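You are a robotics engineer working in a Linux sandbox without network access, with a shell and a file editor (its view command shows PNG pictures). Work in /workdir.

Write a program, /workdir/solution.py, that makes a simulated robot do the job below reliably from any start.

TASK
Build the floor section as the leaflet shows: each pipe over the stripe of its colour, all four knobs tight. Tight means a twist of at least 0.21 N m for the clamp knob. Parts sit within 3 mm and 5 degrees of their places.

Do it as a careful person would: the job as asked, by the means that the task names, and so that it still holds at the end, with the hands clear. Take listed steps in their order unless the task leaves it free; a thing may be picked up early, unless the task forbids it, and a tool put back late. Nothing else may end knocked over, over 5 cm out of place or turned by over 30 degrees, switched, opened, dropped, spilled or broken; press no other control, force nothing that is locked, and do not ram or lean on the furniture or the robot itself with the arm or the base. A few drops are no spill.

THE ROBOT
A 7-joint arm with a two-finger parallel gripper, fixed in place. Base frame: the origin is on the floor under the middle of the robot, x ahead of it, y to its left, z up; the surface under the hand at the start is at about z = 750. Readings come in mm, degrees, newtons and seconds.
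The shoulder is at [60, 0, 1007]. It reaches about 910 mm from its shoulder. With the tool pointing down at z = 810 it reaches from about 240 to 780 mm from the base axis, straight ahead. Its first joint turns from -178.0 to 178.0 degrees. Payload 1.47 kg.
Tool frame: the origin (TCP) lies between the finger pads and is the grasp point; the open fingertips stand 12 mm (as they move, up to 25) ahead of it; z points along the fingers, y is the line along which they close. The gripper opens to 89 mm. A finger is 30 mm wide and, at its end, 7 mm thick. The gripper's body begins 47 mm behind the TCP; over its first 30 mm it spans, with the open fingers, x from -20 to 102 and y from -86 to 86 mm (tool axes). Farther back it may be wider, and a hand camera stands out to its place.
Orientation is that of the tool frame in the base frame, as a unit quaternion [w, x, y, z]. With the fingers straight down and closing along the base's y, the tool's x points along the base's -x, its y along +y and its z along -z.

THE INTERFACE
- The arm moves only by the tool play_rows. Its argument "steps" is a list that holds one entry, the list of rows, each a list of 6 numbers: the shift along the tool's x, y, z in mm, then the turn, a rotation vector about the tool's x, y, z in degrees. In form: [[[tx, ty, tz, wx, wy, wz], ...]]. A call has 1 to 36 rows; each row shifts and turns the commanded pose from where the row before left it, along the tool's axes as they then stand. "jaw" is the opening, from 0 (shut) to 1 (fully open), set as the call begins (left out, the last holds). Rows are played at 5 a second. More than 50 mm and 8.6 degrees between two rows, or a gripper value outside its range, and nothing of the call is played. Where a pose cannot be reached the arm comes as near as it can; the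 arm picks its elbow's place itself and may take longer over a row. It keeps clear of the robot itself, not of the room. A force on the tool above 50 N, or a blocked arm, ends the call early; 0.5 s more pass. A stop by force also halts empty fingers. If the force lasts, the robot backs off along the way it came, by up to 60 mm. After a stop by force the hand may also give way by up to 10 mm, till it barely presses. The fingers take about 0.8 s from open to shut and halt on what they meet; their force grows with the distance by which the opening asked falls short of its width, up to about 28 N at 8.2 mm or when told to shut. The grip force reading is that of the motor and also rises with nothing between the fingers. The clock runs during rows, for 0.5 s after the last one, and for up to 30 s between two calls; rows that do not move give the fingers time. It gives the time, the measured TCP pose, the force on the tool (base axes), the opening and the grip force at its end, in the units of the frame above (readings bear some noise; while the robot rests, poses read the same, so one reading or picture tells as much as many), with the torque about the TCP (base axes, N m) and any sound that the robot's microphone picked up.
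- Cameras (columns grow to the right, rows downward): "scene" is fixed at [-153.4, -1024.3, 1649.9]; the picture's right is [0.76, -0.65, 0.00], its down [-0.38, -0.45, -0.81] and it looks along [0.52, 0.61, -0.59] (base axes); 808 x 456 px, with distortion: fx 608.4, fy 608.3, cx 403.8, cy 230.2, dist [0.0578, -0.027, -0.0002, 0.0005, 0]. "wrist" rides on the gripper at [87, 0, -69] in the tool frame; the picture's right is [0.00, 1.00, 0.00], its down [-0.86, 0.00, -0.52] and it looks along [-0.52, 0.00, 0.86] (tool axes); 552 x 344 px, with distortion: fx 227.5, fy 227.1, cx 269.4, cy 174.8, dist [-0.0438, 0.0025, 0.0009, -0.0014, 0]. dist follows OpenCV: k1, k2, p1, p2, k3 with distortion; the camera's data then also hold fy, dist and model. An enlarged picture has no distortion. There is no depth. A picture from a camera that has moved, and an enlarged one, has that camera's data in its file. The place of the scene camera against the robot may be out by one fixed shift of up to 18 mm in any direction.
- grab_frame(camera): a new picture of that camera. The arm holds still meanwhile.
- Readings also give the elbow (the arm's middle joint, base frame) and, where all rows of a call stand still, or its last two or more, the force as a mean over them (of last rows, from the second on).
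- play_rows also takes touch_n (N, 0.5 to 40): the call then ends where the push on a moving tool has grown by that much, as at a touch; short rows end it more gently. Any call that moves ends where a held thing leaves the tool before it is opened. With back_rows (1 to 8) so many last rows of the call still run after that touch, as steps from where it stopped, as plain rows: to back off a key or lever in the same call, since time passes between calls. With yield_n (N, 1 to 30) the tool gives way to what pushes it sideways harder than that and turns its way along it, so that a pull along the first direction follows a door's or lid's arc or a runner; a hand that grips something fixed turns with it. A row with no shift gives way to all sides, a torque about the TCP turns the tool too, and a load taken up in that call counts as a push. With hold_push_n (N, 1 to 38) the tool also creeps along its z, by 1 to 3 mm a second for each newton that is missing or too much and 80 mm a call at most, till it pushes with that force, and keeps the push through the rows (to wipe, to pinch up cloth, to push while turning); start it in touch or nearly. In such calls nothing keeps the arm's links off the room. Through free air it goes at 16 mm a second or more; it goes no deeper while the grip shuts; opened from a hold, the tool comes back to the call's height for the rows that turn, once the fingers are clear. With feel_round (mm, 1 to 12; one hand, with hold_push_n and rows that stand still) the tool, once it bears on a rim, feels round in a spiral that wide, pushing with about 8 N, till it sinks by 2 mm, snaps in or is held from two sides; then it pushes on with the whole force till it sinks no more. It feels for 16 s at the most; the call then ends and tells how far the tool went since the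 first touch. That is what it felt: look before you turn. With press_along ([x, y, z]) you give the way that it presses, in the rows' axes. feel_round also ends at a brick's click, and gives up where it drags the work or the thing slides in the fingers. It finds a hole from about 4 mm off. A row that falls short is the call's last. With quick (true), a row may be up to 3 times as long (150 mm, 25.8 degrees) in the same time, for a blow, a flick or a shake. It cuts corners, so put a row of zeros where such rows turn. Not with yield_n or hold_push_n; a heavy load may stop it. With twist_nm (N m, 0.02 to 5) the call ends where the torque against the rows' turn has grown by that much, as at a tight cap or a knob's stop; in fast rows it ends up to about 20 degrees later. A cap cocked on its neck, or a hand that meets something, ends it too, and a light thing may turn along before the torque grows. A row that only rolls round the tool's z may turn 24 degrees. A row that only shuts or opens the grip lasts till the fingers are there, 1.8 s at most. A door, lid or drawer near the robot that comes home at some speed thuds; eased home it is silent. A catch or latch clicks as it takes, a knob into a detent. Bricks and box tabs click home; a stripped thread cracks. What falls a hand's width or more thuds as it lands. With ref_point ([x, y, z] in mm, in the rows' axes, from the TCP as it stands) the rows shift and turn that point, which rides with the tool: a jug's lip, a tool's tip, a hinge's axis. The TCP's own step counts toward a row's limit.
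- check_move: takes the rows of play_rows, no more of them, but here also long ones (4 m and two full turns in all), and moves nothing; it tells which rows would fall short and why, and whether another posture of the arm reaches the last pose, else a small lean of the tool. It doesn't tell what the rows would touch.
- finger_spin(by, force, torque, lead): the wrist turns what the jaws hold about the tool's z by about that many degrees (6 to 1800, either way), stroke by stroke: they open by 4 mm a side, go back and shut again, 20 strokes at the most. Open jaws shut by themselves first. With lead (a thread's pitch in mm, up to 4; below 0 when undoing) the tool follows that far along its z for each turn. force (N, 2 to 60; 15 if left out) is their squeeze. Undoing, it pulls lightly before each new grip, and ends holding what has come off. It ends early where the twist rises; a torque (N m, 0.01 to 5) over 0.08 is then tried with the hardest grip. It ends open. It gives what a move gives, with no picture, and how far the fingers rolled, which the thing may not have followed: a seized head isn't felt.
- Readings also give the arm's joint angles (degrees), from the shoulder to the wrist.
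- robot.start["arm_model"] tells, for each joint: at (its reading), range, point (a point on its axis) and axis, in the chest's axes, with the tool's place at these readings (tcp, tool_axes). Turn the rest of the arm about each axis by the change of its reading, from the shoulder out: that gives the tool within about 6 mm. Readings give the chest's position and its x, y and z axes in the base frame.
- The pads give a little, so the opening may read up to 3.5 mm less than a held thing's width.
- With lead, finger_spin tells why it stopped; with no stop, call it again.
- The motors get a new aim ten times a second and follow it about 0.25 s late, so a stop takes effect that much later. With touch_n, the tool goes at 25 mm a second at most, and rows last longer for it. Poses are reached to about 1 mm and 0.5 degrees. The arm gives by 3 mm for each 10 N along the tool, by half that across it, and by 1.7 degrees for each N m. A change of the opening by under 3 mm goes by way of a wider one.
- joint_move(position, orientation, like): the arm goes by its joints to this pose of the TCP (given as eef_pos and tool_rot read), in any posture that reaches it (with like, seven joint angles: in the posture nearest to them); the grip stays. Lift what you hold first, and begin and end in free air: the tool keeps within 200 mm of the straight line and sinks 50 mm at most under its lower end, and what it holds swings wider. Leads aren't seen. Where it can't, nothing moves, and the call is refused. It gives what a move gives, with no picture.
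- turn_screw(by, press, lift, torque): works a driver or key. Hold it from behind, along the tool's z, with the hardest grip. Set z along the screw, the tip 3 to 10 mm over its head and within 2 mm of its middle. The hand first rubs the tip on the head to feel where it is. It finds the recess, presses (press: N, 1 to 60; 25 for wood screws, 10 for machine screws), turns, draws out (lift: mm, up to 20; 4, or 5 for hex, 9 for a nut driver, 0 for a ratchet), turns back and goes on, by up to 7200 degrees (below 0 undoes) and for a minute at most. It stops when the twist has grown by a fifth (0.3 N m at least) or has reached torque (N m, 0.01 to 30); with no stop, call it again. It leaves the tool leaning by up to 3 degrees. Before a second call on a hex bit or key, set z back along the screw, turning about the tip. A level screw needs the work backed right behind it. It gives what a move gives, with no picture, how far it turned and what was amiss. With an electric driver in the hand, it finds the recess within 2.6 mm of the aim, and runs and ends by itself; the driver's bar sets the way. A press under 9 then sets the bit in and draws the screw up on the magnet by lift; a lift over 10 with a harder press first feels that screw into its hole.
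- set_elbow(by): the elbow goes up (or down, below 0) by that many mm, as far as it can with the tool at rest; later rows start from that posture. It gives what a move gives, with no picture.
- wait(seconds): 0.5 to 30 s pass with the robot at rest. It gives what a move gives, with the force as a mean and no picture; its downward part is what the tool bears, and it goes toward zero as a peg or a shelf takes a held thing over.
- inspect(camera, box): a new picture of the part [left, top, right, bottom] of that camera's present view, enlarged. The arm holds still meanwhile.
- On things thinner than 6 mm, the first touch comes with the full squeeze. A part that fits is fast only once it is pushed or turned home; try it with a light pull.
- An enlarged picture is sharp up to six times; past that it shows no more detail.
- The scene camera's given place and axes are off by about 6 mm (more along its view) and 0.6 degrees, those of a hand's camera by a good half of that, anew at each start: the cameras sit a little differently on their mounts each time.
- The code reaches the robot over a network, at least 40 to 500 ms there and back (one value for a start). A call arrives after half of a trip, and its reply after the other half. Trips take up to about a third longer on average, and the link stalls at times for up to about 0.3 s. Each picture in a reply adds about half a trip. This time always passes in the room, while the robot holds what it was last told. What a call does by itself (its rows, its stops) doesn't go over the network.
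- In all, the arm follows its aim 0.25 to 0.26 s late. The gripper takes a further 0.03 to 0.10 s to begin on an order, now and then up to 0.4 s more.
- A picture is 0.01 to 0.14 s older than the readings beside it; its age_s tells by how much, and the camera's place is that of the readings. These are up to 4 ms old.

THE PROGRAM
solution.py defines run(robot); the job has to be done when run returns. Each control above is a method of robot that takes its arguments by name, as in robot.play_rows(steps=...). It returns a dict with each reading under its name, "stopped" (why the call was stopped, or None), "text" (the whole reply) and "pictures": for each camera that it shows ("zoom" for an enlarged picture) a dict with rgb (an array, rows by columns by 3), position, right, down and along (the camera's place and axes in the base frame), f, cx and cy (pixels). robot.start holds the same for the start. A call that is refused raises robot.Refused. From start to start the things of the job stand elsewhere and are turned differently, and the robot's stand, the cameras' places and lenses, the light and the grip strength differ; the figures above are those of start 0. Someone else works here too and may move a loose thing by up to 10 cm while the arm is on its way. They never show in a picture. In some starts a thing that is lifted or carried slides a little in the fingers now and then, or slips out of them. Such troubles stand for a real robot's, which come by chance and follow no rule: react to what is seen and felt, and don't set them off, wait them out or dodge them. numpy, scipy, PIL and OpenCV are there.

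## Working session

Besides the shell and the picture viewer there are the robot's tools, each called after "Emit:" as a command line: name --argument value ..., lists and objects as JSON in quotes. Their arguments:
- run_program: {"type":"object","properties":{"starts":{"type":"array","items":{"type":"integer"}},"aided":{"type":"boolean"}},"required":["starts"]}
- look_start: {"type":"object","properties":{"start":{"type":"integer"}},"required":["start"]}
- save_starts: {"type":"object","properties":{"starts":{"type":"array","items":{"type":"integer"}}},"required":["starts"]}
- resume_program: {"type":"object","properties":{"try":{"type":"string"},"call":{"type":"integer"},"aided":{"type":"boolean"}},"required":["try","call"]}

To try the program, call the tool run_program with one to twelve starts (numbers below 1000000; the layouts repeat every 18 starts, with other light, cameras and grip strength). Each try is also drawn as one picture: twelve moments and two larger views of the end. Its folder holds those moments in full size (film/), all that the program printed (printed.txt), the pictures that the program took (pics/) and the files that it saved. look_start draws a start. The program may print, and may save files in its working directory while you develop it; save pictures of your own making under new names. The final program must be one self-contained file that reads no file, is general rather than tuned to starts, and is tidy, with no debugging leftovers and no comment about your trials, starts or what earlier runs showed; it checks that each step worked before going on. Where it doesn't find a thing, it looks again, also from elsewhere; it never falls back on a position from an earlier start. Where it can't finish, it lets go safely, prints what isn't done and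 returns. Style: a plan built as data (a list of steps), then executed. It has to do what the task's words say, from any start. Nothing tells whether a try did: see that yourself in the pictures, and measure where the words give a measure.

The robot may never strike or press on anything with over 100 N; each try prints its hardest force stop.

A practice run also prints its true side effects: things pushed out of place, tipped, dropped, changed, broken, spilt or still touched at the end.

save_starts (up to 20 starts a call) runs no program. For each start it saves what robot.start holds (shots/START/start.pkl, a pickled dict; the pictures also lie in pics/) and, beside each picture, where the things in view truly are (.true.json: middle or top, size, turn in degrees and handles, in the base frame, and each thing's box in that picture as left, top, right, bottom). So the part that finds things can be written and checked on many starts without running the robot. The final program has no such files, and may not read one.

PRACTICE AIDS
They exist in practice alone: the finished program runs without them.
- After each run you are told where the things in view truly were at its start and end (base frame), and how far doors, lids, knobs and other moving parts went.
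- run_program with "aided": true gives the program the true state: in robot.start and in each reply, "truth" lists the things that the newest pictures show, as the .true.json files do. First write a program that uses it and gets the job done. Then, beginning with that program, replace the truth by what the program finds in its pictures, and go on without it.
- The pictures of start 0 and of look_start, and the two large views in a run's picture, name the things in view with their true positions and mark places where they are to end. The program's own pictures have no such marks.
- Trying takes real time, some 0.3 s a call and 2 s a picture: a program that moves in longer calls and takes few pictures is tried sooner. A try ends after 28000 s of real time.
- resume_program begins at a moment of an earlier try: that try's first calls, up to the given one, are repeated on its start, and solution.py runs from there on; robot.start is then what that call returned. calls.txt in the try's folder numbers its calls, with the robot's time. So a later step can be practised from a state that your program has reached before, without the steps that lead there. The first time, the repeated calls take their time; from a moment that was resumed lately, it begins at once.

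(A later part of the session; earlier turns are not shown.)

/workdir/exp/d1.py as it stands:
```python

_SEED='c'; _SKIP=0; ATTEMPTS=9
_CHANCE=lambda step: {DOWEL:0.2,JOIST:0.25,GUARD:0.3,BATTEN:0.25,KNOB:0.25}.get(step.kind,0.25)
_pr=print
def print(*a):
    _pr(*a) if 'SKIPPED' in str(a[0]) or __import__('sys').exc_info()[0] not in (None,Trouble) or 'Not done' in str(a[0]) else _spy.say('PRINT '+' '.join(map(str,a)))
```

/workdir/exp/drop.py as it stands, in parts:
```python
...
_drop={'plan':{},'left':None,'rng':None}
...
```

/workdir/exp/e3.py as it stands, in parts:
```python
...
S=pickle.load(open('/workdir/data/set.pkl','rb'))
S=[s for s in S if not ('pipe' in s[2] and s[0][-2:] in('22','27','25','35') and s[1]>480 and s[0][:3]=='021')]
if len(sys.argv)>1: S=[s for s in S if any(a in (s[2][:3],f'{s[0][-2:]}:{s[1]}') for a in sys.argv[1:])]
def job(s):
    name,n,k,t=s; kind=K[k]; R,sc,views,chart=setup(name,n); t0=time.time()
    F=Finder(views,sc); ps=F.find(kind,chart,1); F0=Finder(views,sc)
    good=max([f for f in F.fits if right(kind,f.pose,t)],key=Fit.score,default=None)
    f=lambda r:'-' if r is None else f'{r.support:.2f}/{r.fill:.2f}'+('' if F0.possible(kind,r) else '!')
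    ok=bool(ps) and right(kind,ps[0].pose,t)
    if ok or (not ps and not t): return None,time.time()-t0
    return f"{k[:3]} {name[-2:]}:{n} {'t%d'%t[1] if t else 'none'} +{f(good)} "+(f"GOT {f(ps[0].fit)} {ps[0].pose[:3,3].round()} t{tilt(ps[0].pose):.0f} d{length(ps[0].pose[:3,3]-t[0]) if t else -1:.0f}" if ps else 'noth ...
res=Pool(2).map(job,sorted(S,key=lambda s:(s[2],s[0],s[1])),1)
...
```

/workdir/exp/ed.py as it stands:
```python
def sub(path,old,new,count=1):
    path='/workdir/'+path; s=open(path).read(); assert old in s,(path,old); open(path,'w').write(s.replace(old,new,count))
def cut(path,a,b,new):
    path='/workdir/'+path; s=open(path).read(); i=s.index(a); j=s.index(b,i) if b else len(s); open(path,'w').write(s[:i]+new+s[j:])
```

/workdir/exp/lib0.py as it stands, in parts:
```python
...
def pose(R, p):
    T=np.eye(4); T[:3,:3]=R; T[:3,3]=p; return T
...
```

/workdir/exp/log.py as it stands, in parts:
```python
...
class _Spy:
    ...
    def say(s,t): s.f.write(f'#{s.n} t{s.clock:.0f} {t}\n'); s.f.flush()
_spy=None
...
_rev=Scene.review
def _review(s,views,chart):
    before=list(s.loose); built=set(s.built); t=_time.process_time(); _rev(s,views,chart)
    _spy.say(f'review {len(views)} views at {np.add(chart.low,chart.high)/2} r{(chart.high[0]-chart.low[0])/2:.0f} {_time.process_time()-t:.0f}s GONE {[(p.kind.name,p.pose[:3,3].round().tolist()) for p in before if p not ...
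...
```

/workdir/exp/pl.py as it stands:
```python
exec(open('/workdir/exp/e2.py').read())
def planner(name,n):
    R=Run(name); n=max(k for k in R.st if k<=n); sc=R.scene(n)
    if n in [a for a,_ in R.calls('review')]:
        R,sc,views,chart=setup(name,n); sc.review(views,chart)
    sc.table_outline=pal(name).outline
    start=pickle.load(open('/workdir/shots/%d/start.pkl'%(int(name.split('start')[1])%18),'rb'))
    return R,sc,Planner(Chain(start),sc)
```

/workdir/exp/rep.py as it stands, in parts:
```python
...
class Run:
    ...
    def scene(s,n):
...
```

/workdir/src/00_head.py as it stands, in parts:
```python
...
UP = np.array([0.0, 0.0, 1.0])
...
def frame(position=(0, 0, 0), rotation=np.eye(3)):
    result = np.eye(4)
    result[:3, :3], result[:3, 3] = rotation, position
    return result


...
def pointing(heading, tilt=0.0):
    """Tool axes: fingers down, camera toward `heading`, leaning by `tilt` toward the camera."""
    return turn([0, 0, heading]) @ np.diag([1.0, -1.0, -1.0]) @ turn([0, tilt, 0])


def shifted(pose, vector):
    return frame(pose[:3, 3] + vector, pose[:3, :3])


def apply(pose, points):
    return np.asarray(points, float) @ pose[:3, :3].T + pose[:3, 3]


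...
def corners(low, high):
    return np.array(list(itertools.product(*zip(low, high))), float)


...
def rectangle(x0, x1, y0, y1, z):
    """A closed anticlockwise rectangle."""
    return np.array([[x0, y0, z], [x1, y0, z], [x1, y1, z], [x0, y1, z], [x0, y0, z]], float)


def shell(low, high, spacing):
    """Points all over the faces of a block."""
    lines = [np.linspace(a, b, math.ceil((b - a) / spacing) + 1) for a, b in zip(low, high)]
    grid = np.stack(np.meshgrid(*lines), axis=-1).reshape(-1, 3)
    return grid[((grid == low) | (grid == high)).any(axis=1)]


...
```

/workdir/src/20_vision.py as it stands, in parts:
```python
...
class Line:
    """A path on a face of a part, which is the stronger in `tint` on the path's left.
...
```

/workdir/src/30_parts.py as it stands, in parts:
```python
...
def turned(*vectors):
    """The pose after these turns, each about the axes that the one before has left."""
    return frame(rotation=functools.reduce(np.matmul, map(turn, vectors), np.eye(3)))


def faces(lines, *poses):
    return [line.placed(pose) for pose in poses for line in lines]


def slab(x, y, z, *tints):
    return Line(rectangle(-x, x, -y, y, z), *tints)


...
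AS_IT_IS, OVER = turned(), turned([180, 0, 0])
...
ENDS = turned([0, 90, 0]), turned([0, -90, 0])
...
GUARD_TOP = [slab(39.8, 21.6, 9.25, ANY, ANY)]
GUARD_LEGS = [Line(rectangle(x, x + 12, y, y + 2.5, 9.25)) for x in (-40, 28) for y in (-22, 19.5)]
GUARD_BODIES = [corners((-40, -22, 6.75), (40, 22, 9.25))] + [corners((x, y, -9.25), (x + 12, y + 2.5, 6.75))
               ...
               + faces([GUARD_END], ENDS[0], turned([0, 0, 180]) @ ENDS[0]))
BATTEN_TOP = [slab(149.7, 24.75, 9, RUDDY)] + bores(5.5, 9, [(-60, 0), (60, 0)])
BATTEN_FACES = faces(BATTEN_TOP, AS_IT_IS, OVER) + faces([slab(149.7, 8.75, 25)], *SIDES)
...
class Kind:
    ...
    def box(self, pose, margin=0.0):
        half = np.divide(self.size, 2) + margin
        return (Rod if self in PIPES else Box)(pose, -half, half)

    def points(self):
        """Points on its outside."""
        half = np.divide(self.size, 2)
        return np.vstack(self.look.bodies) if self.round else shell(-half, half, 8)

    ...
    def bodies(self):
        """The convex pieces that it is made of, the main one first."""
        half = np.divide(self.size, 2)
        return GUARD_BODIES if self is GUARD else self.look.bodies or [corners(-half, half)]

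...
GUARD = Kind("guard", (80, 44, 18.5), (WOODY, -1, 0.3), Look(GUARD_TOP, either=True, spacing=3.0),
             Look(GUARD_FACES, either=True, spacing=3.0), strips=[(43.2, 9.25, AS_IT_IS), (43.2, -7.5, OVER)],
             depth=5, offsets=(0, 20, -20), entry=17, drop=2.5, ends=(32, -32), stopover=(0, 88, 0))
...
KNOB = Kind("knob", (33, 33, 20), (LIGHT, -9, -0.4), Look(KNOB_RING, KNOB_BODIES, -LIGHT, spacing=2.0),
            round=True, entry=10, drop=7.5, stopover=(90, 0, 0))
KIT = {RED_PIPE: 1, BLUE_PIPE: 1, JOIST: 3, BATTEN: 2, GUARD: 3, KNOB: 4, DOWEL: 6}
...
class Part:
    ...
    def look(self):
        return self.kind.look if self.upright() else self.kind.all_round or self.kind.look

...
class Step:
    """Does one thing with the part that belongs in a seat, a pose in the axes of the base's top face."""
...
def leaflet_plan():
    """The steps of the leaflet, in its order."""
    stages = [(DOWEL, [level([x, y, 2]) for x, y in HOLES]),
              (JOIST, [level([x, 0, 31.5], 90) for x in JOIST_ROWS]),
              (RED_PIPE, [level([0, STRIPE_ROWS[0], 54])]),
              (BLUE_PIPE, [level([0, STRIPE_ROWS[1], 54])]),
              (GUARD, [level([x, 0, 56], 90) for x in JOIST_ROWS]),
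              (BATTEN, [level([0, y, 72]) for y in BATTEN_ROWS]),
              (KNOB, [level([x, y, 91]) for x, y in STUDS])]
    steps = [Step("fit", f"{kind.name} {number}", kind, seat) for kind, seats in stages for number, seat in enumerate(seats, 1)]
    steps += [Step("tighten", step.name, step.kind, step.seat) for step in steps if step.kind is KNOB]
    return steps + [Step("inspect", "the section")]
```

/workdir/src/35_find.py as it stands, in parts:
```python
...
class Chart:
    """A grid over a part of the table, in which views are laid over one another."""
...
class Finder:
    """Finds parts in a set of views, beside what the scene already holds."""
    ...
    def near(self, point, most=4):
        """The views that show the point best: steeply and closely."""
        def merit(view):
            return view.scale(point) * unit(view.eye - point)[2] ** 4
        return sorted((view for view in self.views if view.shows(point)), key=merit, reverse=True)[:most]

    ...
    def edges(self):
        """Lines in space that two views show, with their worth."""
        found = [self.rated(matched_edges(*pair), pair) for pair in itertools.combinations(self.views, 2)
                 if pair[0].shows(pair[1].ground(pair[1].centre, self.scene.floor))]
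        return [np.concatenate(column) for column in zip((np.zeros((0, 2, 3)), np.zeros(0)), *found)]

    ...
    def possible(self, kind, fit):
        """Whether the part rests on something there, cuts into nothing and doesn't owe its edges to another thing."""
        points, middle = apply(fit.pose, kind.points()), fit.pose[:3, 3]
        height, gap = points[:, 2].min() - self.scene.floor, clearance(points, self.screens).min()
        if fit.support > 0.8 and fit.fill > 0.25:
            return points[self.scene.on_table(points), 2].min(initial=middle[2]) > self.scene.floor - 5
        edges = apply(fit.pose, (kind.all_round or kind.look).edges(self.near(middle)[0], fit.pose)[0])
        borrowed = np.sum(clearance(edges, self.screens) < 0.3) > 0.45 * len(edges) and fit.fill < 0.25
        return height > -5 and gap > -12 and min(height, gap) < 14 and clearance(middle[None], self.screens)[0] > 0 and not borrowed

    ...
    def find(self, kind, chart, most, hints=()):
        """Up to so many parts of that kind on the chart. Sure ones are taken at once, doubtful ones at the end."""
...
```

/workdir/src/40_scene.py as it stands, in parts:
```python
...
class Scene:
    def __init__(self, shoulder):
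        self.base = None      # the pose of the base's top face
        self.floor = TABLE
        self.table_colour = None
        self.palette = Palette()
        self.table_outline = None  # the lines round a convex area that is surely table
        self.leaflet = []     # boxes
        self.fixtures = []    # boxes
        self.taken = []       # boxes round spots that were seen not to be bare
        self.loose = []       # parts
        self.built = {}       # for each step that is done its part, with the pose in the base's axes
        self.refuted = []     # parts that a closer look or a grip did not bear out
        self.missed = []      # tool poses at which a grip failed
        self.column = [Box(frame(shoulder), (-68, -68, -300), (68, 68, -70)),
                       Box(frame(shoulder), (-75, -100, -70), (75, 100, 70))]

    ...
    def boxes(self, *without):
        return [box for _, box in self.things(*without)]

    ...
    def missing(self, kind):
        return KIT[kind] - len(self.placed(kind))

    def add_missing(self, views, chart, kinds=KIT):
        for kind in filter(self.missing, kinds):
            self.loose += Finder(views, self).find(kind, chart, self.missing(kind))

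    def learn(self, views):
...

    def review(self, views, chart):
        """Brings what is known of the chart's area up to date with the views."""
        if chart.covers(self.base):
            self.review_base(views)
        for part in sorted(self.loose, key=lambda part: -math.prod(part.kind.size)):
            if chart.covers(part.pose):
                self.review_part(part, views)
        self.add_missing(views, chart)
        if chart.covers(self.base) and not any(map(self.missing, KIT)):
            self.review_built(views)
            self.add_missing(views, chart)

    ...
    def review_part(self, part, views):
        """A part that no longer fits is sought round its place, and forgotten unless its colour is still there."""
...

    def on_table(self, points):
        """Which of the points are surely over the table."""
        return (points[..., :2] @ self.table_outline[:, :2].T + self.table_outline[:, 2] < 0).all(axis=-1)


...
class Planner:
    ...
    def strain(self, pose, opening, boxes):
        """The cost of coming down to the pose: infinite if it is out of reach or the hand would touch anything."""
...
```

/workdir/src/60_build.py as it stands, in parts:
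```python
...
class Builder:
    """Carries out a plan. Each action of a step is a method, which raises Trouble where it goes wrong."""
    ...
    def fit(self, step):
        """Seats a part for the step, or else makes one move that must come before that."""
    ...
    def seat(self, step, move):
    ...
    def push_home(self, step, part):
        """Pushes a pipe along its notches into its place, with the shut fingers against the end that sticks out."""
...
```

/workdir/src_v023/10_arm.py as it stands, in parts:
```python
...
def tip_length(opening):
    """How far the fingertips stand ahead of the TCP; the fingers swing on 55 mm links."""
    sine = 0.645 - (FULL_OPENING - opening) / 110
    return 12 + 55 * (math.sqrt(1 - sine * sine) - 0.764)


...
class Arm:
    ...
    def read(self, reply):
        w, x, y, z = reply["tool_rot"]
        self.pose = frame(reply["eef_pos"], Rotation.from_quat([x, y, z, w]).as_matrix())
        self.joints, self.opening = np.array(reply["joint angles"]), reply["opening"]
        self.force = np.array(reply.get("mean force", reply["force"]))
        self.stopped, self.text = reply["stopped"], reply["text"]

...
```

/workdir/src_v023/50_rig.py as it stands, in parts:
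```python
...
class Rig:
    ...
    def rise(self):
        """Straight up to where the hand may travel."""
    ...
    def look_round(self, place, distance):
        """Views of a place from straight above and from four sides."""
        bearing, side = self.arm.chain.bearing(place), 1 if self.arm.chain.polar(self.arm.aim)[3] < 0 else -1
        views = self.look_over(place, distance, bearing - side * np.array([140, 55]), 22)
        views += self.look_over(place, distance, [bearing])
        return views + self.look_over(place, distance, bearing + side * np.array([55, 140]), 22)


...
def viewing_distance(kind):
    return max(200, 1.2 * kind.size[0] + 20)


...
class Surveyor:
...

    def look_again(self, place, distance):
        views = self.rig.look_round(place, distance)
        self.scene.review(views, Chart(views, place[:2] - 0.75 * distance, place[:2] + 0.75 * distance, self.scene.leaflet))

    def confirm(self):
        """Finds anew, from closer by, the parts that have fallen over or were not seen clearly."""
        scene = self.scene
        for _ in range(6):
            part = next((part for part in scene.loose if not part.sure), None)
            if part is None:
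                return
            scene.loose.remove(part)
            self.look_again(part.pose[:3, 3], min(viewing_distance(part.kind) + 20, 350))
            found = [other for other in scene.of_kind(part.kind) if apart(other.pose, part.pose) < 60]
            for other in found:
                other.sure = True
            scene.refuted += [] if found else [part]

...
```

```bash
cd /workdir; export OMP_NUM_THREADS=1; python3 - <<'EOF'
exec(open('/workdir/exp/ed.py').read())
cut('src/30_parts.py','GUARD_LEGS =','BATTEN_TOP =','''GUARD_LEGS = [Line(rectangle(x, x + 12, y, y + 1.5, 9.25)) for x in (-40, 28) for y in (-21.6, 20.1)]
GUARD_BODIES = [corners((-40, -22, 7.25), (40, 22, 9.25))] + [corners((x, y, -9.25), (x + 12, y + 2, 7.25))
                                                              for x in (-40, 28) for y in (-22, 20)]
GUARD_END = Line(np.array([[x, y, 40] for x, y in [(-9.25, -21.6), (9.25, -21.6), (9.25, -20.1), (-7.75, -20.1), (-7.75, 20.1),
                                                   (9.25, 20.1), (9.25, 21.6), (-9.25, 21.6), (-9.25, -21.6)]]))
GUARD_FACES = (GUARD_TOP + faces([slab(39.8, 21.6, -7.75)] + GUARD_LEGS, OVER)
               + faces([GUARD_END], ENDS[0], turned([0, 0, 180]) @ ENDS[0]))
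''')
sub('src/30_parts.py','(43.2, -7.5, OVER)','(43.2, -7.75, OVER)')
sub('src/40_scene.py','''    def add_missing(self, views, chart, kinds=KIT):
        for kind in filter(self.missing, kinds):
            self.loose += Finder(views, self).find(kind, chart, self.missing(kind))
''','''    def add_missing(self, views, chart, kinds=KIT, hints=()):
        for kind in filter(self.missing, kinds):
            self.loose += Finder(views, self).find(kind, chart, self.missing(kind), [hint.pose for hint in hints if hint.kind is kind])
''')
sub('src/40_scene.py','''    def review(self, views, chart):
        """Brings what is known of the chart's area up to date with the views."""''','''    def review(self, views, chart, hints=()):
        """Brings what is known of the chart's area up to date with the views. The hints are parts that may be there."""''')
sub('src/40_scene.py','''                self.review_part(part, views)
        self.add_missing(views, chart)''','''                self.review_part(part, views)
        self.add_missing(views, chart, hints=hints)''')
sub('src/50_rig.py','''    def look_again(self, place, distance):
        views = self.rig.look_round(place, distance)
        self.scene.review(views, Chart(views, place[:2] - 0.75 * distance, place[:2] + 0.75 * distance, self.scene.leaflet))
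''','''    def look_again(self, place, distance, *hints):
        views = self.rig.look_round(place, distance)
        self.scene.review(views, Chart(views, place[:2] - 0.75 * distance, place[:2] + 0.75 * distance, self.scene.leaflet), hints)
''')
sub('src/50_rig.py','min(viewing_distance(part.kind) + 20, 350))','min(viewing_distance(part.kind) + 20, 350), part)')
sub('exp/log.py','def _review(s,views,chart):','def _review(s,views,chart,*a):')
sub('exp/log.py','_rev(s,views,chart)','_rev(s,views,chart,*a)')
EOF
sed -i 's/^S=\[s for s in S if not/S=[s for s in S if s[0][:3]==os.environ.get("RUN",s[0][:3])]\nS=[s for s in S if not/; s/{name\[-2:\]}:{n} {/{name[:3]}_{name[-2:]}:{n} {/' exp/e3.py; ls data | head -40; du -sh data runs; python3 exp/mkset.py 021 023; time timeout 570 python3 -W ignore exp/e3.py gua kno
```

```text
018_start3
019_start18
019_start19
019_start21
019_start22
019_start23
019_start24
019_start26
019_start27
019_start28
019_start30
019_start31
019_start34
020_start18
021_start18
021_start20
021_start21
021_start22
021_start24
021_start25
021_start27
021_start29
021_start31
021_start32
021_start33
021_start35
022_start18
022_start20
022_start22
022_start26
022_start31
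022_start34
023_start19
023_start20
023_start22
023_start23
023_start24
023_start26
023_start27
023_start28
2.2G	data
380M	runs
236 Counter({('dowel', True): 69, ('guard', True): 34, ('knob', False): 24, ('dowel', False): 23, ('joist', True): 19, ('red pipe', True): 19, ('blue pipe', True): 19, ('guard', False): 7, ('joist', False): 5, ('batten', True): 5, ('blue pipe', False): 5, ('red pipe', False): 4, ('batten', False): 3})
gua 021_22:642 none +- GOT 0.75/0.01 [439. 109. 793.] t89 d-1
gua 021_24:984 t0 +- GOT 0.80/0.05 [ 437. -268.  768.] t154 d189
gua 021_24:1335 none +- GOT 0.86/0.83 [ 362. -441.  759.] t180 d-1
gua 021_27:469 t90 +- nothing
gua 023_19:971 t0 +0.75/0.88! GOT 0.61/0.83 [ 499. -110.  847.] t179 d15
gua 023_35:350 none +- GOT 0.52/0.36 [-17.  36. 759.] t0 d-1
gua 023_35:414 t90 +- nothing
kno 021_20:571 none +- GOT 1.00/0.64 [432. 338. 760.] t0 d-1
kno 021_21:229 none +- GOT 0.92/0.64 [203. 232. 760.] t0 d-1
kno 021_22:588 none +- GOT 1.00/0.76 [324. 330. 760.] t180 d-1
kno 021_22:598 none +- GOT 1.00/0.77 [324. 330. 760.] t180 d-1
kno 021_31:867 none +- GOT 1.00/0.73 [402. 190. 760.] t180 d-1
kno 021_31:877 none +- GOT 0.99/0.72 [402. 190. 760.] t180 d-1
kno 021_31:1559 none +- GOT 1.00/0.78 [ 461. -326.  760.] t180 d-1
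kno 023_19:739 none +- GOT 0.94/0.51 [455. -87. 868.] t1 d-1
kno 023_20:612 none +- GOT 1.00/0.66 [672. 513. 760.] t180 d-1
kno 023_20:622 none +- GOT 0.98/0.71 [673. 513. 760.] t180 d-1
kno 023_20:648 none +- GOT 1.00/0.69 [559. 420. 760.] t180 d-1
kno 023_22:649 none +- GOT 1.00/0.75 [294. 615. 760.] t180 d-1
kno 023_22:661 none +- GOT 1.00/0.77 [294. 615. 760.] t180 d-1
kno 023_22:687 none +- GOT 0.87/0.61 [380. 520. 766.] t93 d-1
kno 023_24:599 none +- GOT 1.00/0.71 [530. 478. 760.] t180 d-1
kno 023_24:609 none +- GOT 1.00/0.81 [530. 478. 760.] t180 d-1
kno 023_24:635 none +- GOT 1.00/0.79 [520. 461. 760.] t180 d-1
kno 023_27:593 none +- GOT 0.96/0.43 [395. 275. 871.] t57 d-1
kno 023_27:603 none +- GOT 0.94/0.48 [394. 275. 871.] t58 d-1
65 39 5.171191652004535
real	2m59.367s
user	5m27.177s
sys	0m1.720s
```

```bash
cd /workdir; export OMP_NUM_THREADS=1; python3 - <<'EOF'
exec(open('/workdir/exp/ed.py').read())
sub('src/35_find.py','''        points, middle = apply(fit.pose, kind.points()), fit.pose[:3, 3]
        height, gap''','''        points, middle = apply(fit.pose, kind.points()), apply(fit.pose, kind.bodies[0].mean(axis=0))
        if not self.scene.on_table(middle, 120):
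            return False
        height, gap''')
sub('src/30_parts.py','''        half = np.divide(self.size, 2)
        return np.vstack(self.look.bodies) if self.round else shell(-half, half, 8)''','''        return np.vstack(self.bodies if self.round else [shell(body.min(axis=0), body.max(axis=0), 8) for body in self.bodies])''')
sub('src/40_scene.py','''        self.table_outline = None  # the lines round a convex area that is surely table''','''        self.table_outline = np.zeros((0, 3))  # the lines round a convex area that is surely table''')
sub('src/40_scene.py','''    def on_table(self, points):
        """Which of the points are surely over the table."""
        return (points[..., :2] @ self.table_outline[:, :2].T + self.table_outline[:, 2] < 0).all(axis=-1)''','''    def on_table(self, points, margin=0.0):
        """Which of the points are surely over the table, or within the margin of that."""
        return (points[..., :2] @ self.table_outline[:, :2].T + self.table_outline[:, 2] < margin).all(axis=-1)''')
sub('src/30_parts.py','''    steps = [Step("fit", f"{kind.name} {number}", kind, seat) for kind, seats in stages for number, seat in enumerate(seats, 1)]
    steps += [Step("tighten", step.name, step.kind, step.seat) for step in steps if step.kind is KNOB]
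''','''    steps = []
    for kind, seats in stages:
        steps += [Step("fit", f"{kind.name} {number}", kind, seat) for number, seat in enumerate(seats, 1)]
        steps += [Step("inspect", "pipes and guards")] * (kind is GUARD)
    steps += [Step("tighten", step.name, step.kind, step.seat) for step in steps if step.kind is KNOB]
''')
sub('exp/e3.py',"if ok or (not ps and not t):","if ok or (not ps and not t) or (not t and ps[0].fit.support>.85 and ps[0].fit.fill>.4):")
EOF
grep -n "points()" src/*.py; (time python3 -W ignore exp/e3.py) > exp/e3.out 2>&1 &
sleep 1; cat exp/a1.py; cat exp/nospin.py exp/knobs.py exp/short.py
```

```text
src/35_find.py:173:        poses = chart.matches(face, z + height - apply(turn_up, kind.points())[:, 2].min(), 180, 10 + 2 * KIT[kind])
src/35_find.py:273:        gap = apply(flat, kind.points())[:, 2].min() - self.scene.level_under(pose[:3, 3])
src/35_find.py:274:        if abs(gap) < 4 and np.abs(apply(flat, kind.points()) - apply(pose, kind.points())).max() < 5:
src/35_find.py:292:        points, middle = apply(fit.pose, kind.points()), apply(fit.pose, kind.bodies[0].mean(axis=0))
exec(open('/workdir/exp/pl.py').read())
def mv(m): return m and f"c{m.cost:.1f} to {m.target[:3,3]} t{math.degrees(math.acos(np.clip(m.target[2,2],-1,1))):.0f} w{m.grip.width}"
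for a in sys.argv[1:]:
    f=a.split(':'); R,sc,pl=planner(f[0].replace('_','_start'),int(f[1])); kind=K[f[2].replace('_',' ')]
    step=next(x for x in PLAN if x not in sc.built and x.kind is kind); print('==',a,step.name)
    for p in sc.of_kind(kind):
        if p.upright() and len(f)<4: continue
        seats=[sc.base@step.seat@t for t in kind.turns()]; t0=time.time()
        m=pl.best_move(p,seats,kind.drop,kind is KNOB); w=None if m else pl.way_round(p); b=None if m or w else pl.blocker(p)
        print('  ',desc(p),'local',apply(inverse(sc.base),p.pose[:3,3]),'r%.0f'%pl.chain.radius(p.pose[:3,3]),'move',mv(m),'grip',pl.can_grip(p,sc.boxes(p)),'cover',pl.cover(p) and desc(pl.cover(p)),'round',mv(w),'blocker',b and (desc(b),mv(pl.way_round(b))),f'{time.time()-t0:.0f}s')

_plan=leaflet_plan
def leaflet_plan(): return [s for s in _plan() if s.action!='tighten']
Builder.screw_down=lambda s:(s.let_go(),True)[1]

_plan=leaflet_plan
def leaflet_plan(): return [s for s in _plan() if s.action=='fit' and s.kind is KNOB]
def _sd2(s):
    s.rig.hold(None); s.arm.spin(by=360,lead=PITCH,torque=TIGHT); s.rig.rise(); return True
Builder.screw_down=_sd2
Builder.make_room=lambda s,step:False

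_plan2=leaflet_plan
def leaflet_plan(): return _plan2()[3:5]+_plan2()[-1:]
```

```bash
cd /workdir; sleep 540; cat exp/e3.out
```

```text
multiprocessing.pool.RemoteTraceback: 
"""
Traceback (most recent call last):
  File "/workdir/exp/e3.py", line 9, in job
    F=Finder(views,sc); ps=F.find(kind,chart,1); F0=Finder(views,sc)
                           ~~~~~~^^^^^^^^^^^^^^
  File "<string>", line 1296, in find
  File "<string>", line 1283, in accept
  File "<string>", line 1271, in credible
  File "<string>", line 1262, in possible
IndexError: list index out of range
"""

The above exception was the direct cause of the following exception:

Traceback (most recent call last):
  File "/workdir/exp/e3.py", line 15, in <module>
    res=Pool(2).map(job,sorted(S,key=lambda s:(s[2],s[0],s[1])),1)
IndexError: list index out of range

real	8m52.746s
user	16m6.358s
sys	0m6.381s
```

```bash
cd /workdir; export OMP_NUM_THREADS=1; python3 - <<'EOF'
exec(open('/workdir/exp/ed.py').read())
sub('src/35_find.py','.edges(self.near(middle)[0], fit.pose)[0])','.edges(self.near(fit.pose[:3, 3])[0], fit.pose)[0])')
EOF
cat > exp/push.py <<'EOF'

_tighten=Builder.tighten
def _t(s,step):
    if 'pushed' not in _drop:
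        _drop['pushed']=1; r=_drop['rng']
        if r.random()<.6:
            real=r.choice([x for x in s.scene.built if x.kind in PIPES]); d=r.choice([-7,7])
            fake=Step('fit',real.name,real.kind,shifted(real.seat,[d,0,0])); part=Part(real.kind,s.scene.base@real.seat)
            built=s.scene.built.pop(real); s.scene.loose.append(part); s.check_seat=lambda st:None; _spy.say(f'DROPPED (pushed) {real.name} by {d}')
            try: s.push_home(fake,part)
            finally:
                del s.check_seat; s.scene.built[real]=built
                if part in s.scene.loose: s.scene.loose.remove(part)
            s.rig.rise()
    return _tighten(s,step)
Builder.tighten=_t
EOF
sed -i "s/_SEED='c'; _SKIP=0; ATTEMPTS=9/_SEED='d'; _SKIP=0; ATTEMPTS=10/" exp/d1.py; sh exp/build.sh exp/log.py exp/drop.py exp/push.py exp/d1.py; cat > exp/q.py <<'EOF'
exec(open('/workdir/exp/pl.py').read())
for name,n in (('023_start20',770),('023_start24',882),('023_start19',891),('023_start22',837),('023_start27',660)):
    R,sc,pl=planner(name,n-1); out=[]
    for step in [s for s in sc.built if s.kind in PIPES]:
        for side in (1,-1):
            tips=step.seat[:3,3]+[side*175,0,-6]
            out.append([round(pl.strain(sc.base@frame([side*14,0,0])@frame(tips+UP*tip_length(0),pointing(y)),0,sc.boxes()),1) for y in (0,180)])
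    print(name,out)
EOF
python3 exp/q.py; (time python3 -W ignore exp/e3.py) > exp/e3.out 2>&1 &
```

```text
023_start20 [[np.float64(0.4), np.float64(1.1)], [np.float64(1.2), np.float64(0.3)], [np.float64(0.4), np.float64(1.0)], [np.float64(1.2), np.float64(0.3)]]
023_start24 [[np.float64(0.4), np.float64(1.0)], [np.float64(1.2), np.float64(0.3)], [np.float64(0.4), np.float64(1.0)], [np.float64(1.2), np.float64(0.3)]]
023_start19 [[np.float64(0.5), np.float64(0.8)], [np.float64(1.3), np.float64(0.3)], [np.float64(0.5), np.float64(0.8)], [np.float64(1.3), np.float64(0.2)]]
023_start22 [[np.float64(0.4), np.float64(1.0)], [np.float64(1.3), np.float64(0.2)], [np.float64(0.4), np.float64(1.0)], [np.float64(1.3), np.float64(0.3)]]
023_start27 [[np.float64(0.6), np.float64(0.8)], [np.float64(1.4), np.float64(0.2)], [np.float64(0.6), np.float64(0.8)], [np.float64(1.3), np.float64(0.2)]]
```

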